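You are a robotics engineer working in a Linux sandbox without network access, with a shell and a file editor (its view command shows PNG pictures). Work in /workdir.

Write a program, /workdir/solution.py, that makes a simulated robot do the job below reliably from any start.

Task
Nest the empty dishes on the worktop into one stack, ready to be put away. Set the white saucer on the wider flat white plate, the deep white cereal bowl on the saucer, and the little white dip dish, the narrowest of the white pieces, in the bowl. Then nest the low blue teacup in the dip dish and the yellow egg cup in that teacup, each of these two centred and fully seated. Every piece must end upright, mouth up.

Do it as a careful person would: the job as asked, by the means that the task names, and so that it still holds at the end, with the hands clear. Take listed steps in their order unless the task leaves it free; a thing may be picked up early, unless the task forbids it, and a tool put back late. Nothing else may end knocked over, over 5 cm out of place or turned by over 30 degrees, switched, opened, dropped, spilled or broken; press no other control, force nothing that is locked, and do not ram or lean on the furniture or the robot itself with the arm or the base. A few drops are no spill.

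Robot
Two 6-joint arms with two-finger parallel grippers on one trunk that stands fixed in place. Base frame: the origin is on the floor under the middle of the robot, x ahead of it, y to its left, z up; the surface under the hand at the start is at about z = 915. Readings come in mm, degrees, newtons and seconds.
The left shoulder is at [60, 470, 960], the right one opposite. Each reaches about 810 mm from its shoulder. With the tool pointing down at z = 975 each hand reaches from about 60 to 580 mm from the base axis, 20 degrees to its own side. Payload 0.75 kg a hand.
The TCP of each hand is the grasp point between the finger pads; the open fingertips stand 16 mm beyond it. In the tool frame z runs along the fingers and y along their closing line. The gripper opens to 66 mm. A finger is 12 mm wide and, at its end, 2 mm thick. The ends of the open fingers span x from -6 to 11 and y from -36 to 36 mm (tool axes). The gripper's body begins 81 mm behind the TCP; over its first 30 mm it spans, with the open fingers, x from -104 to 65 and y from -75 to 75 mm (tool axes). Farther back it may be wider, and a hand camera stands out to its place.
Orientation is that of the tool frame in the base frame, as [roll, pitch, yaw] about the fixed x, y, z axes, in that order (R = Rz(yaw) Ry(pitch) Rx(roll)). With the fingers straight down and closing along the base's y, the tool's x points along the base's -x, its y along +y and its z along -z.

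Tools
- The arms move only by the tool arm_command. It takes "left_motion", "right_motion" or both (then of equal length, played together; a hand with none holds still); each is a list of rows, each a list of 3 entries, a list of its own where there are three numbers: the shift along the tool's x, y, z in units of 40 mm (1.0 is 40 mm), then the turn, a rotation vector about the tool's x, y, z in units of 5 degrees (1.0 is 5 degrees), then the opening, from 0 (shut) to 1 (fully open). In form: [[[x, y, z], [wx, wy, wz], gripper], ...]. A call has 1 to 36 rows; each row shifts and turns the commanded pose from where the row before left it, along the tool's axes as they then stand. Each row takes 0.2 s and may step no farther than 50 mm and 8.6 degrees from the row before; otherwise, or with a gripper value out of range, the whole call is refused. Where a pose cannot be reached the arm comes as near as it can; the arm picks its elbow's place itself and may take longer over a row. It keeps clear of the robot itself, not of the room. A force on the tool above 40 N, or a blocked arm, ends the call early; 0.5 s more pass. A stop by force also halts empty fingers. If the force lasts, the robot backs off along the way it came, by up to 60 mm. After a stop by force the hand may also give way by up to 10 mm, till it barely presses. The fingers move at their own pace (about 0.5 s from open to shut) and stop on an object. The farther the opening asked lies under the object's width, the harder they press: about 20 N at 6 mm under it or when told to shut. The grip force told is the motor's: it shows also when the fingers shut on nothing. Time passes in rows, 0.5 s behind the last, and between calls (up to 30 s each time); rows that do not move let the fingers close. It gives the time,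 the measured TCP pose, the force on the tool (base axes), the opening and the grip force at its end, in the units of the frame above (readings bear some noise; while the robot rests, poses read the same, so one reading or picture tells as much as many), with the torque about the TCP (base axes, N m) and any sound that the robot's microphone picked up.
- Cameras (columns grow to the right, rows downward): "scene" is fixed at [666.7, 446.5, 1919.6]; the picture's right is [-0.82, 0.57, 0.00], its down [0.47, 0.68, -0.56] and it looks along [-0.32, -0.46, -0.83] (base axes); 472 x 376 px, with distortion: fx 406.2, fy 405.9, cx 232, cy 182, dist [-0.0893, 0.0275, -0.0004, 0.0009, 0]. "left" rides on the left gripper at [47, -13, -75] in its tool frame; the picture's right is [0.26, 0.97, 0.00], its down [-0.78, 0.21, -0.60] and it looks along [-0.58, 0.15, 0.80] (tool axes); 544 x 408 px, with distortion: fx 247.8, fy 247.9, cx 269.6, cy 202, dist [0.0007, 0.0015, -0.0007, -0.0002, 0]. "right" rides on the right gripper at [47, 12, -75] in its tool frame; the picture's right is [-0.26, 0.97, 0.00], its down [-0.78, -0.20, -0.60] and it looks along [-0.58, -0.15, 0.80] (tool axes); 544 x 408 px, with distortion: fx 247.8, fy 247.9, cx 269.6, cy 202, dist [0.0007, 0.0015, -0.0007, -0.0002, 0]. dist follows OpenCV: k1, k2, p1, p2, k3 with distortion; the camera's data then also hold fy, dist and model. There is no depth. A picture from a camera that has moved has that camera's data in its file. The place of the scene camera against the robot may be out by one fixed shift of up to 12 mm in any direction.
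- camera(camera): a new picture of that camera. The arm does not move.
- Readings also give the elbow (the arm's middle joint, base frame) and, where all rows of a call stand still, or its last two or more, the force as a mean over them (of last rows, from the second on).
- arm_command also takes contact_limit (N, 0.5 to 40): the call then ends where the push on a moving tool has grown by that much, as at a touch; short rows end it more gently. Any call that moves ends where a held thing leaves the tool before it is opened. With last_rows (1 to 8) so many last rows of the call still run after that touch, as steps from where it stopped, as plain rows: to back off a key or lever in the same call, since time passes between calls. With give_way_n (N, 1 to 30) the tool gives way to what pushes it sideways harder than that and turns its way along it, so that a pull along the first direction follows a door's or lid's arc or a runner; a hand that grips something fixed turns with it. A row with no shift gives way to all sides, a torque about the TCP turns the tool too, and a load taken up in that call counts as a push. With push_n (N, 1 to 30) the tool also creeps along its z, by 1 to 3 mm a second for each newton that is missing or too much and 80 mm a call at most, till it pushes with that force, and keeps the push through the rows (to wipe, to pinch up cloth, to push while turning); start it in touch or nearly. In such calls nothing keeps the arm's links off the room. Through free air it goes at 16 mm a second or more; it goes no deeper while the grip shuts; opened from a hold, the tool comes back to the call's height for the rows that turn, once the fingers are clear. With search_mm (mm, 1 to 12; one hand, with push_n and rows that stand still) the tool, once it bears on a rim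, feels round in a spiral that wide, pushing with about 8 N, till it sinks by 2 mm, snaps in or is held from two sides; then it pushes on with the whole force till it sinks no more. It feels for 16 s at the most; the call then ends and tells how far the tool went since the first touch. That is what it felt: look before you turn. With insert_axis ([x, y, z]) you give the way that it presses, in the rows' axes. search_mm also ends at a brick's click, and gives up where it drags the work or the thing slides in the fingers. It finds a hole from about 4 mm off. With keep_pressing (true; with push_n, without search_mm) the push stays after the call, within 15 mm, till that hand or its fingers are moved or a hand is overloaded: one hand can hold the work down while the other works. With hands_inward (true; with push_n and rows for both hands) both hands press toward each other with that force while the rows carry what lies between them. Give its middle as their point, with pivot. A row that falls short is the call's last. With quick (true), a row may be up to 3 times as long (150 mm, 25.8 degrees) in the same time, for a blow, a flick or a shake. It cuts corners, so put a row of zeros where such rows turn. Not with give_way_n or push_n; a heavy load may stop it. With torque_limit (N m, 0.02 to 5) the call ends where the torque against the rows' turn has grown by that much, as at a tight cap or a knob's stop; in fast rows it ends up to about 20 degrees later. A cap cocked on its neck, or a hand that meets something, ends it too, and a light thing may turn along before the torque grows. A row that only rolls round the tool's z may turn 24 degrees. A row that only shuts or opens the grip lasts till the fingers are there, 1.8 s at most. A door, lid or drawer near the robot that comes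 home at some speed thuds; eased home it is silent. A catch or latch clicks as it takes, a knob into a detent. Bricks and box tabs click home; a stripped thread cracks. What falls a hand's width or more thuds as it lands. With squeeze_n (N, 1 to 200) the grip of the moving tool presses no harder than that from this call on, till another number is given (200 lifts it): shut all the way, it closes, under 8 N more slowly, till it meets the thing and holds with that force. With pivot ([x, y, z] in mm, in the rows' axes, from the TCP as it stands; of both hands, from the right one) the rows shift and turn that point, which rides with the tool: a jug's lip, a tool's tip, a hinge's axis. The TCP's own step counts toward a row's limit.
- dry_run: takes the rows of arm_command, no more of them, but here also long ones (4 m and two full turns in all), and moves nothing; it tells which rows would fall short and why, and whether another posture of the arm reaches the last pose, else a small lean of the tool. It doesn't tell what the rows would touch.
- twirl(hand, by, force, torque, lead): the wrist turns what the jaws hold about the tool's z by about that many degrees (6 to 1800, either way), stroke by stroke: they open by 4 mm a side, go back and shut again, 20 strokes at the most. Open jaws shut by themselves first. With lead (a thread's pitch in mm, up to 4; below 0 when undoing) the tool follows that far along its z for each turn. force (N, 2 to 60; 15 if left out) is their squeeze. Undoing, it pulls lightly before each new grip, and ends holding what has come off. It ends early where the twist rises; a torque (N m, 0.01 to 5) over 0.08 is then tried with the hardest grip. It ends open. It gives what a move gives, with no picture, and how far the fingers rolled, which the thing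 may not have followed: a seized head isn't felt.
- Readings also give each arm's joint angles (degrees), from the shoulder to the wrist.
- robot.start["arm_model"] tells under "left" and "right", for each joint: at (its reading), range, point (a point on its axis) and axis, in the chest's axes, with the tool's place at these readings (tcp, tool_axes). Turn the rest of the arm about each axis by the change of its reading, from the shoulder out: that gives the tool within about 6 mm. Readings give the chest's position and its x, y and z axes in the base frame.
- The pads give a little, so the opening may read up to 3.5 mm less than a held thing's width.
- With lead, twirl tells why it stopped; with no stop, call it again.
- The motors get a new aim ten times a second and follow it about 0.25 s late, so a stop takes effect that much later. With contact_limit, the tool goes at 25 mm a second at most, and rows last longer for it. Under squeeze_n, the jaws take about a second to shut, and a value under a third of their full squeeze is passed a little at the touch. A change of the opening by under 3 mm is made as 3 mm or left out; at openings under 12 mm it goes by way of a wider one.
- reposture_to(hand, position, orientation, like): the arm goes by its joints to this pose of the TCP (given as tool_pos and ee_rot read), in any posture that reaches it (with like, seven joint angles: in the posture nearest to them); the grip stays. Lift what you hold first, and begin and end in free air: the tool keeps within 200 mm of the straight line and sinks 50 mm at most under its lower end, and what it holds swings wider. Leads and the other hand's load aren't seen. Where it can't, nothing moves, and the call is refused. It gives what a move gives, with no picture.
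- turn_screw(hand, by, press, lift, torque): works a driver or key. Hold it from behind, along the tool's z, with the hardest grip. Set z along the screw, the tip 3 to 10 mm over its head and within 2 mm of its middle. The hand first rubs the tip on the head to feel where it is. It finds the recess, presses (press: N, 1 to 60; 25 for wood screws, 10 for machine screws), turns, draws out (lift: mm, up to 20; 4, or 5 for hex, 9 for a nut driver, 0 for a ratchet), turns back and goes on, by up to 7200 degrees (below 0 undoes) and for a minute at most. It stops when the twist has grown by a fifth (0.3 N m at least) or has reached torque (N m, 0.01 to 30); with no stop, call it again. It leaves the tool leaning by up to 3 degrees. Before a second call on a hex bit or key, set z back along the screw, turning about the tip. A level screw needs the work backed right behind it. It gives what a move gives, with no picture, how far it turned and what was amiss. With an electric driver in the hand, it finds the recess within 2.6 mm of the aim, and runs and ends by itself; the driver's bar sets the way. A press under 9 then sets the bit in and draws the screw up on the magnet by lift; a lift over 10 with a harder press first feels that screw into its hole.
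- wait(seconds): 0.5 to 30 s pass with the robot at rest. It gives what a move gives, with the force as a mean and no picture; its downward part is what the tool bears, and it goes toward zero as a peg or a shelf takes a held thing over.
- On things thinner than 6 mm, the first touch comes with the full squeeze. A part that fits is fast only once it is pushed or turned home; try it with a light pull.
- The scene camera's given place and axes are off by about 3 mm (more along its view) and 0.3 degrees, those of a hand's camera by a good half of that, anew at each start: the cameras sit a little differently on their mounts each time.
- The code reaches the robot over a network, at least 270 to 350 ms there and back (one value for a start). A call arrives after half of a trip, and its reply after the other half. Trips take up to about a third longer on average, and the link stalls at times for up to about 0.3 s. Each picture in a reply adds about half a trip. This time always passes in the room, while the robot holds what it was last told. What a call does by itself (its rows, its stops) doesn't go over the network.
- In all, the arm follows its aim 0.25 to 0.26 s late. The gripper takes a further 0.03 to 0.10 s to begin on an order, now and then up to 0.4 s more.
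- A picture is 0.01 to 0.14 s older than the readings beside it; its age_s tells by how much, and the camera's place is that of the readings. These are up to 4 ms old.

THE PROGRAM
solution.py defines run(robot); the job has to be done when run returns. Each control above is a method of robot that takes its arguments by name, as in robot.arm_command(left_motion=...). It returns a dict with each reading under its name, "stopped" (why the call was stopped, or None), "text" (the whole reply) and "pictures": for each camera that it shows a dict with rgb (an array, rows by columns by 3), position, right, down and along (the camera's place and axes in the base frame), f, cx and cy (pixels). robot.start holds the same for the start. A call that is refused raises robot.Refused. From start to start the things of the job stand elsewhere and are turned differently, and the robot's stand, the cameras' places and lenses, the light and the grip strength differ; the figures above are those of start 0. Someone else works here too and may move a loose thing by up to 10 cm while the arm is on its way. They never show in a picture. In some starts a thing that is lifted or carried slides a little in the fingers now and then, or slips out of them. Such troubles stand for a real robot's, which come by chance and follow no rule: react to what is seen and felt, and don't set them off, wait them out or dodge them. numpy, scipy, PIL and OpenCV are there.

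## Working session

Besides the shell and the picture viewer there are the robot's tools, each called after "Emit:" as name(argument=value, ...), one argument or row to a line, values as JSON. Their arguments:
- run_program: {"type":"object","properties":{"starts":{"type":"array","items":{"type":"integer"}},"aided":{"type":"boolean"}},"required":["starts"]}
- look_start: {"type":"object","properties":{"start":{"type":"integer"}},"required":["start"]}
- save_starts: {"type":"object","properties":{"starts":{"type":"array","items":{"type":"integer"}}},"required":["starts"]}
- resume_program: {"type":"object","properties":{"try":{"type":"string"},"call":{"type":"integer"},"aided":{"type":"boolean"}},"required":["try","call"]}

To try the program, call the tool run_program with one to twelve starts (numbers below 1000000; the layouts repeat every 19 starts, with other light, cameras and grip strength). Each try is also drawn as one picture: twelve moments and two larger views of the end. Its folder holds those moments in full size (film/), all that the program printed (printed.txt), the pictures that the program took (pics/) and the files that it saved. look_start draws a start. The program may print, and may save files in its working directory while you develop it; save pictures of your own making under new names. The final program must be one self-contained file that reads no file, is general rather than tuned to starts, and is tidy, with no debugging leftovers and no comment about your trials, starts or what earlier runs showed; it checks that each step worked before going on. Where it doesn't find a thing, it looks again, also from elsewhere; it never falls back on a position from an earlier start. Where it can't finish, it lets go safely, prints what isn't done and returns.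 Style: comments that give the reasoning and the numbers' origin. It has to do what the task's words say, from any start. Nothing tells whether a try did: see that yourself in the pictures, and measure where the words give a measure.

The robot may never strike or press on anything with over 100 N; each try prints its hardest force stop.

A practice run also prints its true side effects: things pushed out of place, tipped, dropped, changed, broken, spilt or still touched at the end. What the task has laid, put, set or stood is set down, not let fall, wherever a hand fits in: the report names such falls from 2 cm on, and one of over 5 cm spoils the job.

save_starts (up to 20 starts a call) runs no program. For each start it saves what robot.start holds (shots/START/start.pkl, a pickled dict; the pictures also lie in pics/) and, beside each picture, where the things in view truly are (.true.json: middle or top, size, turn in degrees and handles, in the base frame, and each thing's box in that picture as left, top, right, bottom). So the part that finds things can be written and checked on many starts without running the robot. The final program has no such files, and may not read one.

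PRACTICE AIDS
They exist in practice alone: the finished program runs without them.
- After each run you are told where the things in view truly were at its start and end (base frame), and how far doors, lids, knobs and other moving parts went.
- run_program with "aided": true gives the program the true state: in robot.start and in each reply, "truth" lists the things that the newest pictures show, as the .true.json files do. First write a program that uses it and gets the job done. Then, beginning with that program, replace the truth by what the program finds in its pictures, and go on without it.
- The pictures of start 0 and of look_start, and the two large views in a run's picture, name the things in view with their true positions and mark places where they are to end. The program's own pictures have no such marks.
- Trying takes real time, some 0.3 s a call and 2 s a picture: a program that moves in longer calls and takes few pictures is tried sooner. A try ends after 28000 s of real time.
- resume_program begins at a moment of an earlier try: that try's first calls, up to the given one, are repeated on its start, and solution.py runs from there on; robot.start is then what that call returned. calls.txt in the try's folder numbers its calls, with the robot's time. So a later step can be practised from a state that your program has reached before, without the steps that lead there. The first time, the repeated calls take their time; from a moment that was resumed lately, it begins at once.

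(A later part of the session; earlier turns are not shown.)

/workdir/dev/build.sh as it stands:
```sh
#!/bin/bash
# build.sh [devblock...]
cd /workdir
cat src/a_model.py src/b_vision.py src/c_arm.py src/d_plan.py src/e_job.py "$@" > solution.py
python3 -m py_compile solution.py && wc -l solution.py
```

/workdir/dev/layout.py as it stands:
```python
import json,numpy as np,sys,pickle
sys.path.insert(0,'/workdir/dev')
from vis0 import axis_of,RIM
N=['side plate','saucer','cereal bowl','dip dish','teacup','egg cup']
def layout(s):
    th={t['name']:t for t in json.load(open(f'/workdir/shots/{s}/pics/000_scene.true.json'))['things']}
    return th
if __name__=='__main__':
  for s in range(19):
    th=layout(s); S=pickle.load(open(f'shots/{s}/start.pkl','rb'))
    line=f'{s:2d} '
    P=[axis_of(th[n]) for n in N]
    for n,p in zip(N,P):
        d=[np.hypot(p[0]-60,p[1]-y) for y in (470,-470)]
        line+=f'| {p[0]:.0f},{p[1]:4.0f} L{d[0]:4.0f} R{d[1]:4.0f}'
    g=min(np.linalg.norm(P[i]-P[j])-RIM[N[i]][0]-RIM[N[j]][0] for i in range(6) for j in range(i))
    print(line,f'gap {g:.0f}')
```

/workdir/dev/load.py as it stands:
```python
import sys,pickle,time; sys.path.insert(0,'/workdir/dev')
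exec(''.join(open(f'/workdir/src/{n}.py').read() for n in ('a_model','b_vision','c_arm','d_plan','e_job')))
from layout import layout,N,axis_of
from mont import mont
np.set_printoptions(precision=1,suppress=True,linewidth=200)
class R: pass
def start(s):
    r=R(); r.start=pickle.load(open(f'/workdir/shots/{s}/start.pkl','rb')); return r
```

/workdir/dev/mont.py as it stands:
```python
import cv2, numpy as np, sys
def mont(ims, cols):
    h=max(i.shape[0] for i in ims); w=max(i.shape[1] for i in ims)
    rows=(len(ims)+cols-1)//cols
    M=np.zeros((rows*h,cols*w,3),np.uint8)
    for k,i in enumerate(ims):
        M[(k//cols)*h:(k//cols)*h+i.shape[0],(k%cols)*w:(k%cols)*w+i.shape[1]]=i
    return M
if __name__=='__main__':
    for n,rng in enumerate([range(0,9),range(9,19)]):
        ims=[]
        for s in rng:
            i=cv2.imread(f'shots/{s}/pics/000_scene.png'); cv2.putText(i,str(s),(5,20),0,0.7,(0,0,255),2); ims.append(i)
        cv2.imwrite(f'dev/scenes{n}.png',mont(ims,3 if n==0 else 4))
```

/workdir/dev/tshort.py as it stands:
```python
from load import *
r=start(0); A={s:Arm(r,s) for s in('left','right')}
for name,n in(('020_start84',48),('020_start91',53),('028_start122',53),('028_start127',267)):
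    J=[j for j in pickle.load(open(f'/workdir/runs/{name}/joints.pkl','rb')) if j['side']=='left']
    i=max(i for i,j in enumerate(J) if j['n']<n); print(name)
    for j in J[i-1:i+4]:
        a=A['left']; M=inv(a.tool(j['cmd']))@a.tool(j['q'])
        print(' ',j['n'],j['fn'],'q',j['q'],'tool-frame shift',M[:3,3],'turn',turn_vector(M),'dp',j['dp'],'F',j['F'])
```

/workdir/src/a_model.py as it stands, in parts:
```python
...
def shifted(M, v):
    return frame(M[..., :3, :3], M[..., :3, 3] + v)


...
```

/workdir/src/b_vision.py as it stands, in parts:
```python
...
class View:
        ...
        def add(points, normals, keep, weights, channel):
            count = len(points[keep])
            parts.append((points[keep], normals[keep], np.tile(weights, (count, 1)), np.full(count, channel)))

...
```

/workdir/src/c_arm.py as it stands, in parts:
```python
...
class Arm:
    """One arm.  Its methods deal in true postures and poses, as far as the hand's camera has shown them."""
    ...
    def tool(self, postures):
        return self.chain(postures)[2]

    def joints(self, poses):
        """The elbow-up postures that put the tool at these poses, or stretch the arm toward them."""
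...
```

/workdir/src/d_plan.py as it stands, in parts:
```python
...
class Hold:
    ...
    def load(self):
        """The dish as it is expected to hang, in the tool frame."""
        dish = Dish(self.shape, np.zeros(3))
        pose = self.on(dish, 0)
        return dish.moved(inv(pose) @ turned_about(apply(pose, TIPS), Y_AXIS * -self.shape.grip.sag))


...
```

```bash
cd /workdir; cat src/d_plan.py
```

```text
# ---------------------------------------------------------------- planning

HEADROOM = 30              # kept on every way: the joints sag by up to 1 cm, and the readings err by as much
STANDOFF = 45              # the fingers come and go from this far out, which is clear of every rim
OVERVIEW = 110             # from this far back the hand's camera has the whole of a dish between the fingers
CLUTTER_TOP = TABLE + 285  # over the tallest things at the back, kettle and bottles
MIDDLE, HALF_DEPTH, HALF_WIDTH = np.array([520, 80, TABLE]), 340, 780  # the part of the top within reach
BEARINGS = np.arange(0, 360, 10)
# Plans are compared by a cost that is 1 for a joint at the end of its planned range, or for 12 mm too little room.
HANDLING = 8   # for setting a dish down on the way, where it may tip or slip
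RECKLESS = 40  # a move is never worth this, which is 45 mm into a dish's headroom and beyond


def lack(room, wanted):
    """The cost of having less room than is wanted."""
    return (np.maximum(wanted - room, 0) / 12) ** 2


def height(spheres):
    return (spheres[..., 2] - spheres[..., 3]).min(-1) - TABLE


@dataclass(frozen=True)
class Hold:
    """A way for an arm to hold a dish; being round, the dish offers it at any bearing of its rim."""
    arm: Arm
    shape: Shape
    pitch: float
    side: int
    short: float = 0  # the fingers stop this much short on an egg cup that lies, to keep off the worktop

    def on(self, dish, bearing, standoff=0):
        """The tool's pose on the dish, or this far out along the fingers' way."""
        grip = self.shape.grip
        outward, _, along_wall = about(Y_AXIS, grip.lean).T
        y, z = self.side * outward, -along_wall
        R = np.c_[np.cross(y, z), y, z] @ about(Y_AXIS, self.pitch)
        # Pitched fingers turn about the TCP, which keeps what touches the wall evenly about the bearing.
        place = [grip.tips[0], 0, grip.tips[1]] + along_wall * abs(R @ TIPS @ z) - R[:, 2] * FLAT * self.short
        section = dish.pose @ frame(about(UP, bearing), np.zeros(3))
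        way_out = UP if self.short else section[..., :3, :3] @ about(Y_AXIS, grip.slope) @ UP
        return shifted(section @ frame(R, place), way_out * standoff)

    def facing(self, dish, bearing, distance):
        """The pose on the dish, drawn back along the fingers so that the camera has it in view."""
        return self.on(dish, bearing) @ frame(np.eye(3), [10, 0, -distance])

    @property
    def load(self):
        """The dish as it is expected to hang, in the tool frame."""
        dish = Dish(self.shape, np.zeros(3))
        pose = self.on(dish, 0)
        return dish.moved(inv(pose) @ turned_about(apply(pose, TIPS), Y_AXIS * -self.shape.grip.sag))


@dataclass(frozen=True)
class Move:
    """The plan for carrying a dish: how it starts, passes and ends, and at which bearing it is held on the way."""
    cost: float
    hold: Hold
    origin: Dish
    way: list
    bearings: np.ndarray
    goal: Dish  # on the bare worktop; None for the stack

    @property
    def postures(self):
        arm = self.hold.arm
        return arm.joints(arm.eased(np.array(list(map(self.hold.on, self.way, self.bearings)))))


def stroke(cup, R):
    """First and last pose of the push that tips a teacup back from its side.

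    Its weight acts 9 mm from the edge of its foot, so it falls upright once the top of its rim has gone
    back by 25 mm.  The fingers meet the rim 22 mm above their tips.
    """
    crest = cup.top + cup.shape.radius * unit(UP - cup.axis * cup.axis[2])
    return np.array([frame(R, crest + unit(cup.axis * FLAT) * ahead + R @ ([0, 0, 22] - TIPS)) for ahead in (30, -35)])


def cheapest(moves):
    return min(filter(None, moves), key=lambda move: move.cost, default=None)


class Worktop:
    """What is known to stand where, and the room that this leaves."""

    def __init__(self, arms):
        self.arms = arms
        self.loose = {}           # the dishes that are not yet part of the stack, by shape
        self.stack = []           # plate first
        self.places = []          # each dish that a hand has seen, wherever it stood
        self.handle = 0           # the bearing of the teacup's handle
        self.failed = Counter()   # how often each hold has gone wrong

    @property
    def next(self):
        return ORDER[len(self.stack)] if len(self.stack) < len(ORDER) else None

    def aside(self, shape):
        """The teacup's handle comes to lie on the dip dish's rim, which puts the cup 5 mm away from it."""
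        return about(UP, self.handle) @ X_AXIS * (-5 if shape.handle else 0)

    def leaning(self, shape):
        """The axis of a seated dish; the handle also leans the teacup by 4 degrees, and with it the egg cup."""
        return UP if shape.colour == WHITE else unit(self.aside(TEACUP) + 70 * UP)

    @property
    def seat(self):
        """The next dish, as it is to be set down."""
        foot = self.stack[-1].foot * FLAT + UP * (TABLE + sum(d.shape.floor for d in self.stack))
        if self.next is TEACUP:  # its handle touches the bowl's wall unless it keeps 3 mm off the bowl's middle too
            away, bowl = unit(self.aside(TEACUP)), self.stack[ORDER.index(BOWL)]
            foot += away * (3 + np.clip((bowl.foot - foot) @ away, 0, 6))
        return Dish(self.next, foot)

    def seated(self, doubt):
        """The stack with each dish standing on the floor of the last, under where its middle was seen."""
        dishes, level = [], TABLE
        for dish in self.stack:
            axis, half = self.leaning(dish.shape), dish.shape.height / 2
            foot = dish.middle * FLAT + UP * (level + half) - axis * half
            dishes.append(Dish(dish.shape, foot, axis, ON_TABLE if dish.shape is PLATE else doubt))
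            level += dish.shape.floor
        return dishes

    def fault(self, dish, under):
        """How badly a dish sits in another, as a share of what is allowed: off centre, too high or tilted.

        The allowances are what a seated dish may show, with 3 mm and 3 degrees for the measurement.
        """
        x, y, z = dish.middle - under.middle - self.aside(dish.shape)
        high = z - (dish.shape.height - under.shape.height) / 2 - under.shape.floor
        return max(np.hypot(x, y) / dish.shape.leeway, high / 6, length(swing(dish.axis, self.leaning(dish.shape))) / 8)

    def on_stack(self, dish):
        return (dish.foot[2] > dish.settled.foot[2] + 3
                and length((dish.foot - self.stack[0].foot)[:2]) < PLATE.radius + dish.shape.wall[0][0])

    def group(self, shape, doubt=None):
        """The dish as last seen on the worktop; or else the stack and what lies loose in it, all with this doubt."""
        if shape is not PLATE and not self.on_stack(self.loose[shape]):
            return [self.loose[shape].settled]
        inside = list(filter(self.on_stack, self.loose.values()))
        if doubt is None:
            return [*self.seated(NUDGED), *inside]
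        return [*self.seated(doubt), *(replace(dish, doubt=doubt) for dish in inside)]

    def whereabouts(self, shape):
        """The groups to look for, likeliest first: a dish that was held may have dropped into the stack, or off it."""
        groups = [self.group(shape)]
        if shape is self.next and any(hold.shape is shape for hold in self.failed):
            groups.append([*self.seated(NUDGED), replace(self.seat, doubt=ROUGH)])
        if groups[0][0].shape is not shape:
            groups.append([self.loose[shape].settled])
        return groups

    def record(self, group):
        """Note where a group of dishes has been seen."""
        if group[0].shape is PLATE:
            stack = group[:1]
            for under, before, dish in zip(self.stack, self.stack[1:], group[1:]):
                # A dish that is all but hidden is taken to have gone with the one under it.
                stack.append(dish if dish.plain else before.stepped(stack[-1].middle - under.middle))
            self.stack, group = stack, group[len(stack):]
        self.loose.update({dish.shape: dish for dish in group})

    def has_room_for(self, group):
        """Whether that is on the top, and no other dish is known to stand there, which would then be what was seen."""
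        known = [d for d in (*self.stack[:1], *self.loose.values()) if d.spread < 1]
        return (abs(group[0].foot - MIDDLE)[:2] < [HALF_DEPTH, HALF_WIDTH]).all() and not group[0].overlaps(known, 0.6)

    def cylinders(self, ignored):
        """Tops and radii of upright cylinders round the dishes and the arms' bases."""
        cylinders = [(d.top + UP * d.shape.radius * length(d.axis[:2]), d.shape.extent)
                     for d in (*self.stack, *self.loose.values()) if d.shape not in ignored]
        return [np.array(c) for c in zip(*cylinders, *((arm.shoulder + UP * 30, 80) for arm in self.arms))]

    def gap(self, spheres, ignored=()):
        tops, radii = self.cylinders(ignored)
        out, over = length(spheres[..., None, :2] - tops[:, :2]) - radii, spheres[..., None, 2] - tops[:, 2]
        distance = np.where((out > 0) & (over > 0), np.hypot(out, over), np.maximum(out, over))
        return (distance - spheres[..., 3:]).min((-1, -2))

    def overhang(self, spheres):
        """How far the spheres reach back among the tub, rack and other things that are not modelled.

        Sure to be free is only the front of the top and a wedge that opens from each dish toward the robot.
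        """
        x, y, z, radius = np.moveaxis(spheres, -1, 0)
        free = np.full(x.shape, 380.0)
        for dish in self.places:
            aside = np.maximum(abs(y - dish.foot[1]) - max(dish.shape.radius, 45), 0)
            free = np.maximum(free, dish.foot[0] + max(dish.shape.radius + 12, 55) - 1.5 * aside)
        return np.where(z - radius < CLUTTER_TOP, x + radius - free, -100).max(-1)

    def trouble(self, arm, poses, opening=FULL_OPENING, ignored=(), lean=0):
        """The cost of poses: strain, and being near dishes, the clutter or, with the gripper's body, the worktop."""
        postures = arm.joints(arm.eased(poses, lean))
        cost = strain(postures)
        spheres = arm.spheres(postures[cost < np.inf], opening)
        cost[cost < np.inf] += (lack(self.gap(spheres, ignored), HEADROOM) + lack(-self.overhang(spheres), 10)
                                + 2 * lack(height(spheres[:, 2 * len(FINGER):]), HEADROOM))
        return cost

    def grasp(self, hold, dish):
        """The cost of taking or leaving a dish with this hold, at each bearing."""
        arm, opening, poses = hold.arm, hold.shape.grip.approach, hold.on(dish, BEARINGS)
        ignored = [hold.shape] + [d.shape for d in self.stack if self.on_stack(dish)]
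        outside = hold.on(dish, BEARINGS, STANDOFF + hold.shape.grip.drag * self.on_stack(dish))
        cost = np.maximum(self.trouble(arm, poses, opening, ignored),
                          self.trouble(arm, outside, opening, ignored, lean=6))
        if dish.lying:  # the lower fingertip has to clear the worktop
            room = poses[:, 2] @ [*TIPS, 1] - abs(poses[:, 2, 1]) * opening / 2 - TABLE
            cost += np.where(room > 1, 4 * lack(room, 14), np.inf)
        # Short reaches sag least, and a wrist near its middle is ready for the next turn.
        postures = arm.joints(poses)
        return cost + (length(arm.chain(postures)[1] - arm.shoulder) / 700) ** 4 + (postures[:, 5] / 200) ** 2

    def route(self, hold, dish, goal):
        """The easiest move with this hold, or None.

        The dish goes low and straight, and is turned about its own axis on the way as the joints
        need it: the cheapest chain of bearings is found by dynamic programming.
        """
        arm, shape, end = hold.arm, hold.shape, goal or self.seat
        first = self.grasp(hold, dish)
        last = self.grasp(hold, end) if first.min() < np.inf else first
        if last.min() == np.inf:
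            return None
        first += np.minimum(self.trouble(arm, hold.facing(dish, BEARINGS, OVERVIEW), ignored=[shape]), 20) / 2
        if shape.handle:  # the fingers keep away from it
            first[abs(wrap(BEARINGS - self.handle)) < 50] = np.inf
        tops, radii = self.cylinders([shape])
        hanging = hold.load.moved(hold.on(Dish(shape, np.zeros(3)), 0)).lowest
        way = []
        for foot, axis in np.linspace([dish.foot, dish.axis], [end.foot, end.axis], 13):
            passing = Dish(shape, foot, unit(axis))
            beside = length((passing.middle - tops) * FLAT) - radii - shape.extent - HEADROOM
            ramps = tops[:, 2] - 2 * np.maximum(beside, 0)
            way.append(passing.stepped(UP * (max(*ramps, TABLE) + HEADROOM - hanging - passing.lowest)))
        table = self.trouble(arm, np.array([hold.on(passing, BEARINGS) for passing in way]), 0, [shape], lean=15)
        table[1:-1] *= 0.1
        cost, choices = first + table[0] / 2, []
        for row in table[1:]:
            options = np.array([np.roll(cost, step) + 0.025 * step ** 2 for step in range(-2, 3)])
            choices.append(options.argmin(0) - 2)
            cost = options.min(0) + row
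        cost += last
        chain = [cost.argmin()]
        for steps in reversed(choices):
            chain.insert(0, (chain[0] - steps[chain[0]]) % len(BEARINGS))
        # The camera is off the fingers' plane, and sees more of a leaning wall from its inner side.
        extra = (hold.side * arm.mount[1, 3] > 0) * shape.grip.lean / 30 + 1.5 * self.failed[hold]
        extra += 0 if dish.lying else (hold.pitch / 36) ** 2
        origin = Dish(shape, np.r_[dish.middle[:2], dish.lowest]) if self.on_stack(dish) else dish.settled
        return Move(cost.min() + extra, hold, origin, way, BEARINGS[chain], goal) if cost.min() < RECKLESS else None

    def plan(self, dish, goal=None):
        """The easiest move that takes the dish to the stack or to a goal on the worktop, or None."""
        most = 156 if goal and goal.lying else dish.shape.grip.pitch[goal is not None and not self.on_stack(dish)]
        pitches = {0, most, -most, *range(12, most, 12), *range(-12, -most, -12)}
        short = 8 * (dish.lying and dish.shape is EGG_CUP)
        if short:  # between these, the camera would look into the mouth and could not tell how far it is
            pitches -= set(range(0, 55))
        return cheapest(self.route(Hold(arm, dish.shape, pitch, side, short), dish, goal)
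                        for arm, pitch, side in product(self.arms, pitches, (1, -1)))

    def bare_spots(self, dish, view):
        """Where the dish could stop on its way to the stack, the likeliest by distance first."""
        def stretch(*ends):
            # An arm works best about 450 mm from its shoulder.
            return min(sum(((length(end - arm.shoulder) - 450) / 200) ** 4 for end in ends) for arm in self.arms)

        spots = MIDDLE + grid(220, 600, 25)
        skins = Dish(dish.shape, np.zeros(3)).skin() + np.insert(spots, 3, 0, 1)[:, None]
        front = min(d.foot[0] - d.shape.radius for d in self.places)  # the top is sure to reach this far
        margin = dish.shape.radius + 20  # the dish is set down by the readings, which err by up to 15 mm
        free = (view.bare(spots, margin, self.places) & (spots[:, 0] > front + margin)
                & (self.gap(skins, [dish.shape]) > HEADROOM) & (self.overhang(skins) < 0))
        return sorted(spots[free], key=lambda spot: stretch(dish.foot, spot) + stretch(spot, self.seat.foot))

    def relays(self, dish, goals):
        """Moves to some of these goals, each charged with the next: on to the stack, or standing the dish up."""
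        def relay(goal):
            move = self.plan(dish, goal)
            onward = move and self.plan(goal, goal.at_rest(UP) if goal.lying else None)
            return onward and replace(move, cost=move.cost + onward.cost + HANDLING * (1 + goal.lying))

        return islice(filter(None, map(relay, goals[:60])), 12)

    def best_move(self, dish, view):
        """The move to the stack; if that is awkward, perhaps one to a spot on the way there; or None.

        A far dish is known only to within 3 cm as yet, so it is tried even if it seems that much out of reach.
        """
        inward = unit(min((arm.shoulder - dish.foot for arm in self.arms), key=length) * FLAT)
        standing = [Dish(dish.shape, spot) for spot in self.bare_spots(dish, view)]
        # An egg cup that lies with its mouth turned away has to be fetched nearer before it can be stood up.
        veers = (0, 60, -60) if dish.lying and dish.shape is EGG_CUP else ()
        lying = [goal.at_rest(about(UP, veer) @ dish.axis) for goal, veer in product(standing[:3], veers)]
        for nearer in (dish.stepped(inward * by) for by in (0, 15, 30)):
            move = None if dish.lying else self.plan(nearer)
            for goals in (standing, lying):
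                if not move or move.cost > HANDLING + 3:
                    move = cheapest([move, *self.relays(nearer, goals)])
            if move:
                return move
        return None

    def fingertip_for(self, cup):
        """The arm and the hand's orientation that are easiest for tipping the teacup back."""
        yaw, lean, roll = np.array(list(product(range(-45, 46, 15), range(0, 71, 10), range(0, 360, 30)))).T
        options = []
        for arm in self.arms:
            R = about(UP, heading(cup.foot - arm.shoulder) + yaw) @ about(Y_AXIS, -lean) @ DOWNWARD @ about(UP, roll)
            poses = stroke(cup, R)
            cost = self.trouble(arm, np.array([*poses, *shifted(poses, UP * 35)]), 0, [cup.shape]).max(0)
            cost += (lean / 30) ** 2 + (length(arm.joints(poses[0]) - arm.rest) / 130) ** 2
            options.append((cost.min(), arm, R[cost.argmin()]))
        cost, arm, R = min(options, key=lambda option: option[0])
        if cost > RECKLESS:
            raise Lost("the teacup lies where no hand can right it")
        return arm, R

    def vantage(self, arm, dishes, distance, earlier=()):
        """Cost and posture for looking at dishes from about this far, and from another side than the earlier eyes."""
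        other, = (a for a in self.arms if a is not arm)
        obstacle = other.spheres(other.posture if other.load else other.rest, other.opening)
        target = np.mean([d.top for d in dishes[-2:]], axis=0)
        yaw, slope, roll, stretch = np.array(list(product(range(-90, 91, 15), range(25, 66, 10), range(0, 360, 30),
                                                          (1, 1.25, 1.55, 1.9)))).T
        sight = about(UP, heading(target - arm.shoulder) + yaw) @ about(Y_AXIS, 90 + slope) @ about(UP, roll)
        eyes = target - (distance * stretch)[:, None] * sight[:, :, 2]
        # The gap between the open fingers lies 5 degrees over the middle of the picture.
        poses = frame(sight @ about(X_AXIS, -5), eyes) @ inv(arm.mount)
        postures = arm.joints(poses)
        # A flat view shows little of a dish, and a far one shows it small.
        cost = strain(postures) + lack(slope, 50) + 4 * (stretch - 1) + (length(postures - arm.rest) / 130) ** 2
        for eye in earlier:
            cost += lack(np.degrees(np.arccos(np.clip(sight[:, :, 2] @ unit(target - eye), -1, 1))), 40)
        best = np.argsort(cost)[:min(np.isfinite(cost).sum(), 250)]
        cost, eyes, postures, spheres = cost[best], eyes[best], postures[best], arm.spheres(postures[best])
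        cost += (lack(self.gap(spheres), HEADROOM) + lack(-self.overhang(spheres), 10) + lack(height(spheres), 90)
                 + lack(apart(spheres, obstacle), 80))
        # The other hand should hide little of the rim, there and lower down.
        rims = np.vstack([circle(dishes[-1].shape.radius, 0, 12) + top for top in (dishes[-1].top, target)])
        lines, centres = unit(rims - eyes[:, None]), obstacle[:, :3] - eyes[:, None]
        misses = length(np.cross(lines[:, :, None], centres[:, None])) - obstacle[:, 3]
        cost += 6 * (misses.min(2) < 5).mean(1)
        for i in np.argsort(cost):
            way = subdivided([arm.posture, postures[i], arm.rest], 4)
            if not other.load or apart(arm.spheres(way), obstacle).min() > 45:
                return cost[i], postures[i]
        return np.inf, None

    def clear_way(self, arm, postures):
        """The way through these postures, drawn back from the clutter and raised over the dishes as far as needed."""
        def body(way):
            return arm.spheres(way, arm.opening, arm.load)

        def ramped(needs):
            # Each need holds for 2 cm to either side and then eases off at 45 degrees.
            return (needs - np.maximum(abs(marks[:, None] - marks) - 20, 0)).max(1).clip(0)

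        way = subdivided([arm.posture, *postures], 2.5 if arm.load else 3.5)
        marks = np.r_[0, np.cumsum(length(np.diff(body(way)[..., :3], axis=0)).mean(1))]
        pulls = np.minimum(ramped(self.overhang(body(way))), 1.5 * np.minimum(marks, marks[-1] - marks))
        way = arm.nudged(way, np.outer(-pulls, X_AXIS))
        rises = np.arange(0, 151, 6)
        spheres = body(arm.nudged(way[:, None], np.outer(rises, UP)))
        clear = np.minimum(np.minimum(self.gap(spheres), height(spheres)), HEADROOM - 4)
        way = arm.nudged(way, np.outer(ramped(rises[clear.argmax(1)]), UP))
        return [*way, postures[-1]]
```

```bash
cd /workdir/dev; python3 tshort.py; grep -h "!!" ../runs/028_start*/trace.txt | head -30; grep -n "short" ../runs/028_start122/calls.txt | head; sed -n 48,60p ../runs/028_start122/calls.txt | cut -c1-300
```

```text
020_start84
  46 reach q [-50.3  28.   84.1 -23.8  18.8 -60.2] tool-frame shift [-0.7 -4.8 -2.4] turn [ 0.7 -0.1  0. ] dp [ -1.8   1.  -13.7] F [0.9, -0.1, 7.9]
  47 reach q [-50.3  28.6  84.4 -23.2  19.2 -61.4] tool-frame shift [-3.7 -8.2 -5.2] turn [ 1.5 -0.6 -0.4] dp [ 0.  -0.6 -3.2] F [4.3, -2.7, 10.4]
  50 reach q [-49.8  20.3  98.  -36.4  13.3 -47.5] tool-frame shift [ 2.6 22.2 14.8] turn [ 0.8 -0.3 -0.5] dp [ 3.7 -2.4 14.4] F [11.9, -12.9, -2.9]
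  51 reach q [-49.4  19.8  96.3 -33.2  14.6 -50.9] tool-frame shift [ 2.3 29.2 15.1] turn [ 0.3 -0.4 -0.6] dp [-1.9 -1.2  0.7] F [-2.2, -0.7, -8.7]
  52 park q [  6.6 -32.4 100.6   1.4 109.7   1.2] tool-frame shift [11.7  6.5 35.7] turn [ 2.8 -0.5 -1. ] dp [ 17.6 -15.   18.6] F [5.2, -1.8, -1.7]
020_start91
  51 reach q [-35.9   6.4 119.  -70.8  34.6   8.5] tool-frame shift [-0.8 -4.7 -2.7] turn [ 0.5 -0.1 -0.2] dp [-2.6  0.8 -8.9] F [2.3, 0.9, 9.5]
  52 reach q [-35.9   7.  119.1 -71.3  34.3   9. ] tool-frame shift [-4.6 -7.6 -4.3] turn [ 1.3 -0.7 -1.1] dp [-2.4  1.  -3.1] F [3.8, 1.0, 12.8]
  55 reach q [-30.7   1.  126.2 -73.8  38.1  14.4] tool-frame shift [ 0.6 10.6  9.9] turn [ 1.7 -0.5 -2. ] dp [ 6.  -0.5 12.8] F [12.7, -9.5, -3.0]
  56 reach q [-29.9   0.4 123.9 -72.9  39.6  11.7] tool-frame shift [ 2.1 21.5  9.4] turn [ 0.8 -0.1 -2.9] dp [-3.   1.3 -5. ] F [-0.8, -0.3, -10.0]
  58 travel q [-36.4   6.2  80.9 -32.6  91.3  -4.8] tool-frame shift [5.1 8.5 3.1] turn [ 2.  -1.7 -0.8] dp [ 0.1 -6.1 -4.8] F [-14.1, 10.3, -9.3]
028_start122
  51 reach q [-49.3  29.2  83.9 -28.   18.2 -57.3] tool-frame shift [ 2.2 -5.  -1.2] turn [ 0.4 -0.   0.1] dp [ -2.7   2.1 -11.4] F [1.5, -1.9, 10.0]
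  52 reach q [-48.9  29.4  84.4 -30.4  18.4 -54.3] tool-frame shift [ -0.9 -11.8  -4.4] turn [ 1.7 -0.4  0.6] dp [-2.5 -0.1 -6.2] F [4.3, -3.4, 9.1]
  55 reach q [-48.2  21.3  98.1 -48.8  12.9 -34.9] tool-frame shift [ 2.2 19.3 15.6] turn [ 1.3 -0.1  0.4] dp [ 3.9 -1.2 14.7] F [12.4, -13.2, -4.1]
  56 reach q [-47.7  20.5  95.9 -45.2  15.  -37.9] tool-frame shift [ 2.9 28.5 15.3] turn [0.3 0.  0.5] dp [-0.6  1.8 -4.1] F [-2.0, -0.4, -8.5]
  57 park q [  6.6 -32.2 100.2   1.  107.9   2. ] tool-frame shift [ 7.5  7.8 33. ] turn [ 2.7 -1.6 -0.3] dp [ 13.8 -15.9  15.2] F [8.2, -1.0, 6.1]
028_start127
  264 reach q [-54.1  17.9  78.1  -4.7  65.7  49.2] tool-frame shift [-3.8 -2.7 -1.4] turn [-0.3 -0.6  0.6] dp [ 1.1  0.5 -2.8] F [-10.3, 9.3, 0.7]
  266 reach q [-53.9  17.7  78.9  -5.2  64.6  49.7] tool-frame shift [ -9.1   0.  -12.5] turn [-1.  -1.9  0.9] dp [ 0.9  0.9 -7. ] F [3.0, -11.2, 23.8]
  269 reach q [-53.7  15.1  77.4  -5.3  67.9  50. ] tool-frame shift [ 9.1 -6.9 22.6] turn [ 0.2 -0.8  1. ] dp [-0.4 -7.5 17.1] F [0.8, 0.4, -9.3]
  270 reach q [-54.   15.3  75.2  -5.1  68.8  49.1] tool-frame shift [ 7.1 -4.2  2.6] turn [-1.4 -2.6  1.3] dp [-0.6 -2.4  6.8] F [-10.6, 15.2, -7.2]
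  272 travel q [-38.4   3.9  77.8 -30.7  84.6 -21.1] tool-frame shift [ 1.7 17.4 15.9] turn [1.4 0.1 1.3] dp [ 1.3 -7.2  9.6] F [4.8, -5.7, -2.7]
   !! 53 left hand out of reach, approached as far as the arm can: row 1 (row 1: the arm can't take that pose from this posture; short by 0.0 mm and 3.0 degrees) 6.7 65.9
   !! 267 left hand out of reach, approached as far as the arm can: row 1 (row 1: the arm can't take that pose from this posture; short by 0.0 mm and 4.0 degrees) 12.2 65.9
48 123.3 s arm_command
49 124.3 s arm_command
50 124.7 s camera
51 128.2 s arm_command
52 129.8 s arm_command
53 132.3 s arm_command
54 133.3 s arm_command
55 136.2 s arm_command
56 138.2 s arm_command
57 145.9 s arm_command
58 151.2 s arm_command
59 151.5 s camera
60 155.7 s arm_command
```

```bash
cd /workdir; cat src/a_model.py
```

```text
"""Nest the dishes on the worktop into one stack.

Every dish is a body of revolution of known size, so its outline in a picture gives its place and
tilt against that camera.  The scene camera gives first guesses.  The picking hand's own camera
guides the pinch, because the hands truly lie some millimetres and degrees off their readings.
The other hand then watches the stack and the carried dish together, so that the dish is centred
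and levelled by what is seen, however it has come to sit in the grip.  Each dish that has been let
go is measured from two sides, and is taken up again if it does not sit.

Units are mm and degrees; poses are 4 x 4 matrices in the base frame, postures six joint angles.
"""
from collections import Counter
from contextlib import suppress
from copy import copy
from dataclasses import dataclass, field, replace
from functools import cached_property
from itertools import islice, product

import cv2
import numpy as np
from numpy.linalg import inv
from scipy.linalg import block_diag
from scipy.ndimage import gaussian_filter1d
from scipy.spatial.transform import Rotation

TABLE = 915.0  # the worktop's height, as given; each close look corrects the hand against it
X_AXIS, Y_AXIS, UP = np.eye(3)
FLAT = np.array([1.0, 1.0, 0.0])


class Setback(Exception):
    """A step has not worked; the job makes things safe and tries it again."""


class Lost(Exception):
    """The job cannot go on."""


# ---------------------------------------------------------------- geometry

def length(v):
    return np.linalg.norm(v, axis=-1)


def unit(v):
    return v / (length(v)[..., None] + 1e-12)


def turn(vectors):
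    """Rotation matrices of rotation vectors."""
    return Rotation.from_rotvec(np.radians(vectors).reshape(-1, 3)).as_matrix().reshape(*np.shape(vectors), 3)


def about(axis, angles):
    return turn(np.multiply.outer(angles, axis))


def turn_vector(M):
    return np.degrees(Rotation.from_matrix(M[:3, :3]).as_rotvec())


def swing(a, b):
    """Rotation vector that takes direction a to direction b by the shortest way."""
    normal = np.cross(a, b)
    return unit(normal) * np.degrees(np.arctan2(length(normal), a @ b))


def wrap(angle):
    return (angle + 180) % 360 - 180


def heading(v):
    return np.degrees(np.arctan2(v[..., 1], v[..., 0]))


def frame(R, p):
    M = np.zeros(np.broadcast_shapes(np.shape(R)[:-2], np.shape(p)[:-1]) + (4, 4))
    M[..., :3, :3], M[..., :3, 3], M[..., 3, 3] = R, p, 1
    return M


def apply(M, points):
    return points @ M[:3, :3].T + M[:3, 3]


def shifted(M, v):
    return frame(M[..., :3, :3], M[..., :3, 3] + v)


def turned_about(point, vector):
    R = turn(vector)
    return frame(R, point - R @ point)


def circle(radius, z, count=96):
    a = np.linspace(0, 2 * np.pi, count, endpoint=False)
    return np.c_[radius * np.cos(a), radius * np.sin(a), np.full(count, z)]


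def grid(half_x, half_y, step, heights=(0,)):
    xs, ys = (np.arange(-int(h / step), int(h / step) + 1) * step for h in (half_x, half_y))
    return np.stack(np.meshgrid(xs, ys, heights), -1).reshape(-1, 3).astype(float)


def doubt_of(across, height, tilt):
    """A doubt is the covariance of a shift in x, y, z and a tilt about x and y, for a dish its own x and y."""
    return np.diag([across, across, height, tilt, tilt]) ** 2.0


# ---------------------------------------------------------------- the dishes

WHITE, BLUE, YELLOW = range(3)


@dataclass(frozen=True)
class Grip:
    """How a dish is held."""
    tips: tuple      # (radius, height) of the point between the fingertips, in the dish's cross-section
    lean: float      # of the fingers, outward from the vertical
    slope: float     # of their way in and out, likewise
    pitch: tuple     # most turn about the closing line: within the stack, and on the bare worktop
    approach: float  # opening on the way in
    release: float   # opening that frees the dish within the stack
    least: float     # a narrower grip has lost the dish
    sag: float = 0   # by which the dish hangs where the fingers cannot lie along its wall
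    drag: float = 0  # how far the stack may follow the fingers as they are drawn out


@dataclass(frozen=True, eq=False)
class Shape:
    """A dish's measures, read off side views against its overall size."""
    name: str
    colour: int
    wall: tuple         # outer (radius, height) points of the convex part, up to the rim
    floor: float        # height at which the next dish stands in it
    usual: float        # share of its edges that a good picture bears out; a wrong place gets half that
    lip: float = 0      # the rim's thickness, where its inner edge shows
    ring: tuple = ()    # (radius, height) of one more circle that shows: floor ring or foot
    handle: float = 0   # how far a handle reaches from the axis
    leeway: float = 0   # how far off the middle of the dish under it it may stand
    tipped: tuple = ()  # tilts at which it can lie; the white dishes right themselves
    grip: Grip = None

    @property
    def radius(self):
        return max(r for r, _ in self.wall)

    @property
    def height(self):
        return self.wall[-1][1]

    @property
    def extent(self):
        return max(self.radius, self.handle)


# All but the egg cup are wider than the jaws' 66 mm, so their wall is pinched.  The fingers are
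# wedges: their backs slope by 23 degrees, and that decides what room they need in the stack.
PLATE = Shape("plate", WHITE, ((60, 0), (85, 10), (100, 18.5), (99, 20)), floor=6, usual=0.9)
# The saucer's wall rises at only 28 degrees.  The fingers come 40 degrees over the worktop, so that
# the lower one fits between saucer and plate; the saucer hangs, and the plate levels it again.
# If that finger lies 1 cm low, it rubs on the plate until its way out has risen by as much.
SAUCER = Shape("saucer", WHITE, ((34, 0), (45, 4), (62, 11.5), (75, 18.5), (74, 20)), floor=6, usual=0.85,
               ring=(30.3, 5.7), leeway=14, grip=Grip((56, 15.5), 50, 64, (0, 0), 24, 15, 0.4, sag=20, drag=25))
BOWL = Shape("bowl", WHITE, ((34, 0), (38, 8), (53, 20), (65, 35), (71.4, 51), (74.8, 66.5), (74, 68)), floor=8,
             usual=0.72, lip=3.5, ring=(32.5, 10), leeway=11, grip=Grip((69, 46), 17, 14, (36, 48), 34, 32, 1))
# The bowl leaves no room for leaning fingers, so the dip dish hangs from steep ones.
DIP_DISH = Shape("dip dish", WHITE, ((24, 0), (33, 8), (40, 18), (42.5, 28.7), (41.5, 30)), floor=8, usual=0.8,
                 lip=3, leeway=11, grip=Grip((38.5, 17), 5, 3, (24, 48), 28, 16, 0.6, sag=10))
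# Knocked over, the teacup rests on its handle or, flatter, on the lower part of its wall.
TEACUP = Shape("teacup", BLUE, ((22, 0), (24, 5), (32, 18), (38.7, 29), (41, 40), (43, 61), (42, 62)), floor=7,
               usual=0.66, lip=2.5, handle=69, leeway=13, tipped=(42, 58),
               grip=Grip((40.3, 45), 8, 5, (36, 48), 30, 24, 1))
# The egg cup is held across its bowl, near the rim, which comes to stand 7 mm over the teacup's.
EGG_CUP = Shape("egg cup", YELLOW, ((11, 27), (18, 31), (22.5, 37), (24, 45), (25, 61), (24, 62)), floor=32,
                usual=0.75, lip=2.5, ring=(21, 1.5), leeway=7, tipped=(86,),
                grip=Grip((0, 46), 0, 0, (36, 68), 66, 56, 35))
ORDER = (PLATE, SAUCER, BOWL, DIP_DISH, TEACUP, EGG_CUP)

# How far a dish may be from where it is thought to be, against those that it is seen with.
ON_TABLE = doubt_of(0.1, 0.1, 0.1)
IN_STACK = doubt_of(1, 0.4, 0.5)
NUDGED = doubt_of(3, 0.6, 1)
ASKEW = doubt_of(5, 4, 6)
CARRIED = doubt_of(10, 9, 6)
ROUGH = doubt_of(30, 10, 10)


@dataclass(frozen=True, eq=False)
class Dish:
    shape: Shape
    foot: np.ndarray
    axis: np.ndarray = field(default_factory=lambda: UP)
    doubt: np.ndarray = field(default_factory=lambda: ON_TABLE)  # of the rim's middle
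    match: float = 0  # share of the visible edges that the last pictures bore out, against the usual
    seen: float = 0   # share of its edges that were visible in them

    @cached_property
    def pose(self):
        """Tilted from upright by the shortest way, so that bearings on the rim keep their meaning."""
        return frame(about(about(UP, heading(self.axis)) @ Y_AXIS, self.tilt), self.foot)

    @property
    def top(self):
        return self.foot + self.axis * self.shape.height

    @property
    def middle(self):
        return (self.foot + self.top) / 2

    @property
    def tilt(self):
        return np.degrees(np.arctan2(length(self.axis[:2]), self.axis[2]))

    @property
    def lying(self):
        return bool(self.shape.tipped) and self.tilt > 30

    @property
    def spread(self):
        return np.sqrt(self.doubt.diagonal()[:2].max())

    @property
    def plain(self):
        """Whether enough of it showed for its place to be trusted."""
        return self.seen > 0.35 and self.match > 0.7

    @property
    def evidence(self):
        return self.match * np.sqrt(self.seen)

    @property
    def lowest(self):
        """Height of the lowest point, which for a tilted dish is under its foot's middle."""
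        rings = self.shape.wall + ((self.shape.ring,) if self.shape.ring else ())
        sine = length(self.axis[:2])
        return self.foot[2] + min(min(z * self.axis[2] - r * sine for r, z in rings), 0)

    @property
    def settled(self):
        """The dish at rest on the bare worktop, in the way that is nearest to this one."""
        return self.at_rest(self.axis if self.lying else UP)

    def at_rest(self, axis):
        """The dish on the bare worktop under its middle, with its axis like this."""
        dish = Dish(self.shape, self.middle - axis * self.shape.height / 2, axis)
        # One that lies may point 8 degrees to either side, half the step of the search.  The teacup's handle
        # may also prop it 7 degrees steeper or flatter, and each degree takes its rim 0.6 mm up or down.
        x, y = dish.pose[2, :2]
        veer = 8 * np.array([0, 0, 0, x, y])
        prop = 7 * np.array([0, 0, -0.6 * np.hypot(x, y), y, -x]) * bool(self.shape.handle)
        doubt = ON_TABLE + np.outer(veer, veer) + np.outer(prop, prop)
        return replace(dish.stepped(UP * (TABLE - dish.lowest)), doubt=doubt)

    def overlaps(self, others, share):
        """Whether another dish stands nearer than this share of the distance at which the two would touch."""
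        return any(length((other.foot - self.foot) * FLAT) < share * (other.shape.radius + self.shape.radius)
                   for other in others if other.shape is not self.shape)

    def moved(self, M):
        return replace(self, foot=apply(M, self.foot), axis=M[:3, :3] @ self.axis)

    def stepped(self, shift, tilt=(0, 0)):
        axis = self.pose[:3, :3] @ turn([*tilt, 0]) @ UP if any(tilt) else self.axis
        return replace(self, axis=axis, foot=self.top + shift - axis * self.shape.height)

    def skin(self):
        """Points of the outer surface as spheres of no size, for clearance tests."""
        shape = self.shape
        rings = [(shape.wall[0][0], 0), *shape.wall[1:], (shape.extent, shape.height * (0.4 if shape.handle else 1))]
        points = apply(self.pose, np.vstack([circle(r, z, 12) for r, z in rings]))
        return np.c_[points, np.zeros(len(points))]
```

```bash
cd /workdir; cat dev/block_resume.py; cat dev/load.py; cat > dev/block_exp.py <<'EOF'

# ======== development only
import pickle
np.set_printoptions(precision=1,suppress=True,linewidth=200)
def run(robot):
    J=[j for j in pickle.load(open('/workdir/runs/028_start122/joints.pkl','rb')) if j['n']==52][0]
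    def tell(tag,rep):
        print(tag,rep['clock'],rep['left_tool_pos'],rep['left_ee_rot'],rep['left_ft_force'],rep['left_grip_width'],rep['left_joint angles'],[k for k in rep if k.startswith('left hand')],rep['stopped'])
    tell('start',robot.start)
    print(robot.start.keys())
    for o in (7.5,15):
        rep=robot.arm_command(left_motion=[[[0,0,0],[0,0,0],o/66]]); tell('open',rep); print(rep['text'][:900])
    print(robot.dry_run(left_motion=[[[0,0,0],[0,0,0],15/66]])['text'][:900])
    print('cmd',J['cmd'])
    tell('wait',robot.wait(seconds=0.5))
EOF
python3 - <<'EOF'
import pickle
J=[j for j in pickle.load(open('/workdir/runs/028_start122/joints.pkl','rb')) if j['n']==52][0]
print(J)
EOF
```

```text
# ---- resume: rebuild the job's state from the truth
_Spy_init=Spy.__init__
def spy_init(s,robot):
    _Spy_init(s,robot)
    print('resume keys',[k for k in robot.start if k in('arm_model','pictures','truth','chest position','left_tool_pos')],list(robot.start.get('pictures',{})))
    st=dict(pickle.load(open('/workdir/shots/0/start.pkl','rb'))) if 'arm_model' not in robot.start else dict(robot.start)
    st.update({k:v for k,v in s.wait(seconds=0.5).items() if k!='pictures'})
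    st['pictures']={c:s.camera(camera=c)['pictures'][c] for c in('left','right','scene')}
    s.start=st
Spy.__init__=spy_init
_init2=Job.__init__
def init2(self,robot):
    _init2(self,robot); top=self.top; R=SPY[0]
    self.park(self.arms); R.camera(camera='scene')
    P=true_mid(R.t(PLATE),PLATE)
    for sh in ORDER:
        t=R.t(sh); m=true_mid(t,sh) if t else P
        d=Dish(sh,np.r_[m[:2],TABLE])
        if length((m-P)[:2])<30 and top.next is sh: top.stack.append(d)
        else: top.loose[sh]=replace(d,doubt=ROUGH); self.unsure.append(sh)
    top.stack=top.seated(IN_STACK); self.unsure.insert(0,PLATE); top.places.append(top.stack[0]); top.handle=R.t(TEACUP)['yaw']
    top.places+=[Dish(EGG_CUP,np.array([620.,-250,TABLE]))]
Job.__init__=init2
import sys,pickle,time; sys.path.insert(0,'/workdir/dev')
exec(''.join(open(f'/workdir/src/{n}.py').read() for n in ('a_model','b_vision','c_arm','d_plan','e_job')))
from layout import layout,N,axis_of
from mont import mont
np.set_printoptions(precision=1,suppress=True,linewidth=200)
class R: pass
def start(s):
    r=R(); r.start=pickle.load(open(f'/workdir/shots/{s}/start.pkl','rb')); return r
{'n': 52, 'side': 'left', 'cmd': array([-48.88085026,  29.89550571,  85.08476701, -29.98457327,
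        18.98757952, -54.99723666]), 'q': array([-48.91132929,  29.40553168,  84.41517569, -30.36666181,
        18.3640041 , -54.26610746]), 'goal': array([-49.17023781,  29.77743221,  84.53651321, -29.07576331,
        18.61039853, -56.00657367]), 'q0': array([-49.25572074,  29.18958637,  83.88963891, -28.04208916,
        18.2482409 , -57.32162675]), 'play0': array([ 0.1       ,  1.04544518,  0.5       , -0.1       , -0.25      ,
        0.1       ]), 'play': array([ 0.1       ,  1.04544518,  0.5       , -0.1       ,  0.25      ,
        0.1       ]), 'load': 'saucer', 'rows': 4, 'dp': array([-2.54883108, -0.05859026, -6.19139005]), 'F': [4.3, -3.4, 9.1], 'offsets': array([-0.11854492, -0.72773155,  0.14805338, -2.29601608,  1.04336811,
        0.55988246]), 'fn': 'reach'}
```

```bash
cd /workdir; cat > dev/block_exp.py <<'EOF'

# ======== development only
import pickle
np.set_printoptions(precision=1,suppress=True,linewidth=200)
def run(robot):
    cmd=np.array([-48.88085026,29.89550571,85.08476701,-29.98457327,18.98757952,-54.99723666])
    def tell(tag,rep):
        print(tag,rep['clock'],rep['left_tool_pos'],rep['left_ee_rot'],rep['left_ft_force'],rep['left_grip_width'],rep['left_joint angles'],[k for k in rep if k.startswith('left hand')],rep['stopped'])
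    tell('start',robot.start)
    arm=Arm.__new__(Arm); arm.shoulder=np.add(robot.start["chest position"], robot.start["arm_model"]['left']["point"][1]) if 'arm_model' in robot.start else np.array([60,470,960.])
    print('shoulder',arm.shoulder)
    P=arm.tool(cmd); rot=Rotation.from_matrix(P[:3,:3]).as_euler('xyz',degrees=True); print('cmd',P[:3,3],rot)
    for o in (7.5,15):
        rep=robot.arm_command(left_motion=[[[0,0,0],[0,0,0],o/66]]); tell('open',rep)
    print(robot.dry_run(left_motion=[[[0,0,0],[0,0,0],15/66]])['text'][:900])
    tell('wait',robot.wait(seconds=0.5))
    rep=robot.reposture_to(hand='left',position=P[:3,3].tolist(),orientation=rot.tolist(),like=rep['left_joint angles']); tell('pin',rep)
    tell('wait',robot.wait(seconds=0.5))
EOF
dev/build.sh dev/block_exp.py
```

```text
1651 solution.py
```

Emit:
resume_program(
  try="028_start122",
  call=52,
  aided=true,
)

```text
start 122: the program ran to its end; ended at 138 s after 6 calls; force stops 0; side effects: saucer is still touched; side plate is still touched; picture: runs/029_start122/film.png
truly, at the start (base frame, mm): saucer middle [381.0, 340.0, 925.0], turned -98.0 degrees; side plate middle [480.0, -80.0, 925.0], turned -90.0 degrees; cereal bowl middle [373.0, -407.0, 949.0], turned -83.0 degrees; dip dish middle [624.0, -369.0, 930.0], turned 88.0 degrees; teacup middle [585.0, 110.0, 946.0], turned -84.0 degrees; egg cup middle [541.0, -224.0, 946.0], turned -1.0 degrees
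truly, at the end (base frame, mm): saucer middle [483.0, -79.0, 935.0], turned -109.0 degrees; side plate middle [481.0, -79.0, 928.0], turned -89.0 degrees; cereal bowl middle [373.0, -407.0, 949.0], turned -83.0 degrees; dip dish middle [624.0, -369.0, 930.0], turned 88.0 degrees; teacup middle [585.0, 110.0, 946.0], turned -84.0 degrees; egg cup middle [541.0, -224.0, 946.0], turned -1.0 degrees; kettle switch middle [728.0, -444.0, 953.0], turned to 0.0 degrees (shut 0.0, open 14.0); washing up bowl middle [815.0, 85.0, 990.0], turned -90.0 degrees; kettle lid middle [838.0, -448.0, 1130.0], turned to -0.0 degrees (shut 0.0, open 82.0); kettle middle [823.0, -472.0, 1029.0], turned -120.0 degrees; kettle base middle [839.0, -444.0, 926.0], turned -120.0 degrees; spray bottle middle [925.0, -165.0, 1050.0], turned -70.0 degrees; left base cupboard door middle [327.0, -9.0, 518.0], turned to 0.0 degrees (shut 0.0, open 108.0); mug middle [915.0, -285.0, 962.0], turned 180.0 degrees
truly, parts that move: kettle switch turns from 0 (shut) to 14 (open) degrees: 0 at the start, 0 to 0 on the way, 0 at the end; kettle lid turns from 0 (shut) to 82 (open) degrees: -0 at the start, -0 to -0 on the way, -0 at the end; second drawer slides from 0 (shut) to 575 (open) mm: 0 at the start, 0 to 0 on the way, 0 at the end; left base cupboard door turns from 0 (shut) to 108 (open) degrees: 0 at the start, 0 to 0 on the way, 0 at the end
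start 129.8 [447.0, -22.3, 944.4] [-129.2, -0.7, -150.2] [4.0, -3.1, 9.0] 4.4 [48.9, 29.5, 0.0, 84.4, 30.7, 18.3, 53.9] [] None
shoulder [ 59.9 470.1 960. ]
cmd [443.8 -19.2 932.5] [-130.9   -1.4 -150.1]
open 132.2 [447.3, -22.3, 944.9] [-129.0, -0.9, -150.2] [-1.2, 0.4, 0.2] 6.7 [48.8, 29.5, 0.0, 84.3, 31.2, 18.3, 53.6] ['left hand out of reach, approached as far as the arm can'] None
open 133.3 [447.3, -22.3, 944.9] [-129.1, -0.8, -150.2] [-0.4, 1.7, -0.2] 14.8 [48.8, 29.5, 0.0, 84.3, 31.1, 18.4, 53.5] [] None
every row is in reach
wait 135.0 [447.3, -22.3, 944.8] [-129.1, -0.7, -150.3] [-0.2, 1.5, -0.5] 14.8 [48.8, 29.5, 0.0, 84.3, 31.0, 18.4, 53.5] [] None
pin 136.1 [446.0, -20.8, 939.3] [-130.0, -1.1, -150.3] [2.1, -1.4, 6.8] 14.1 [48.8, 29.8, 0.0, 84.5, 30.8, 18.8, 54.0] [] None
wait 137.4 [445.4, -20.5, 937.7] [-130.2, -1.3, -150.2] [4.1, -3.8, 7.2] 14.1 [48.8, 29.8, 0.0, 84.7, 30.9, 18.9, 54.1] [] None
```

```bash
cd /workdir; cat > dev/block_exp.py <<'EOF'

# ======== development only
import pickle
np.set_printoptions(precision=1,suppress=True,linewidth=200)
def run(robot):
    cmd=np.array([-48.88085026,29.89550571,85.08476701,-29.98457327,18.98757952,-54.99723666])
    def tell(tag,rep):
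        print(tag,rep['clock'],rep['left_tool_pos'],rep['left_ee_rot'],rep['left_ft_force'],rep['left_grip_width'],[k for k in rep if k.startswith('left hand')],rep['stopped'])
    arm=Arm.__new__(Arm); arm.shoulder=np.array([59.9,470.1,960.])
    P=arm.tool(cmd)
    def pin(P,rep):
        rot=Rotation.from_matrix(P[:3,:3]).as_euler('xyz',degrees=True); print('cmd',P[:3,3],rot)
        rep=robot.reposture_to(hand='left',position=P[:3,3].tolist(),orientation=rot.tolist(),like=rep['left_joint angles']); tell('pin',rep); return rep
    for o in (7.5,15):
        rep=robot.arm_command(left_motion=[[[0,0,0],[0,0,0],o/66]]); tell('open',rep)
    way=np.array([-30.,50,45])
    for k in range(2):
        rep=robot.arm_command(left_motion=[[(way@P[:3,:3]/40/8).tolist(),[0,0,0],15/66]]*8); P=shifted(P,way); print('cmd',P[:3,3]); tell('out',rep)
    tell('wait',robot.wait(seconds=0.5))
    rep=pin(P,rep)
    tell('wait',robot.wait(seconds=0.5))
    rep=robot.arm_command(left_motion=[[(way@P[:3,:3]/40/8).tolist(),[0,0,0],15/66]]*8); P=shifted(P,way); print('cmd',P[:3,3]); tell('out',rep)
EOF
dev/build.sh dev/block_exp.py
```

```text
1655 solution.py
```

Emit:
resume_program(
  try="028_start122",
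  call=52,
  aided=true,
)

```text
start 122: the program ran to its end; ended at 145 s after 8 calls; force stops 0; side effects: none; picture: runs/030_start122/film.png
truly, at the start (base frame, mm): saucer middle [381.0, 340.0, 925.0], turned -98.0 degrees; side plate middle [480.0, -80.0, 925.0], turned -90.0 degrees; cereal bowl middle [373.0, -407.0, 949.0], turned -83.0 degrees; dip dish middle [624.0, -369.0, 930.0], turned 88.0 degrees; teacup middle [585.0, 110.0, 946.0], turned -84.0 degrees; egg cup middle [541.0, -224.0, 946.0], turned -1.0 degrees
truly, at the end (base frame, mm): saucer middle [470.0, -46.0, 931.0], turned -100.0 degrees; side plate middle [469.0, -52.0, 925.0], turned -85.0 degrees; cereal bowl middle [373.0, -407.0, 949.0], turned -83.0 degrees; dip dish middle [624.0, -369.0, 930.0], turned 88.0 degrees; teacup middle [585.0, 110.0, 946.0], turned -84.0 degrees; egg cup middle [541.0, -224.0, 946.0], turned -1.0 degrees; kettle switch middle [728.0, -444.0, 953.0], turned to 0.0 degrees (shut 0.0, open 14.0); kettle lid middle [838.0, -448.0, 1130.0], turned to -0.0 degrees (shut 0.0, open 82.0); kettle middle [823.0, -472.0, 1029.0], turned -120.0 degrees; kettle base middle [839.0, -444.0, 926.0], turned -120.0 degrees; spray bottle middle [925.0, -165.0, 1050.0], turned -70.0 degrees; mug middle [915.0, -285.0, 962.0], turned 180.0 degrees
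truly, parts that move: kettle switch turns from 0 (shut) to 14 (open) degrees: 0 at the start, 0 to 0 on the way, 0 at the end; kettle lid turns from 0 (shut) to 82 (open) degrees: -0 at the start, -0 to -0 on the way, -0 at the end
open 132.2 [447.3, -22.3, 944.9] [-129.0, -0.9, -150.2] [-1.2, 0.4, 0.2] 6.7 ['left hand out of reach, approached as far as the arm can'] None
open 133.3 [447.4, -22.2, 944.8] [-129.1, -0.9, -150.1] [-1.3, 1.1, -0.1] 14.8 [] None
cmd [413.8  30.8 977.5]
out 135.8 [412.1, 30.6, 951.2] [-129.7, -1.1, -150.2] [10.2, -12.0, -4.4] 14.8 [] None
cmd [ 383.8   80.8 1022.5]
out 138.2 [379.4, 80.2, 999.6] [-129.3, -0.9, -150.3] [9.6, -11.1, -3.3] 14.8 [] None
wait 139.6 [379.3, 81.1, 999.6] [-129.4, -1.0, -150.3] [9.3, -9.9, -3.0] 14.8 [] None
cmd [ 383.8   80.8 1022.5] [-130.9   -1.4 -150.1]
pin 140.9 [381.1, 81.9, 1009.5] [-132.5, -1.7, -150.3] [-7.1, 5.3, -3.9] 14.8 [] None
wait 142.2 [381.6, 82.2, 1010.3] [-132.5, -1.5, -150.3] [-6.4, 5.8, -5.0] 14.8 [] None
cmd [ 353.8  130.8 1067.5]
out 144.6 [355.5, 127.4, 1054.8] [-132.5, -1.6, -150.3] [9.6, -10.2, 1.1] 14.8 [] None
```

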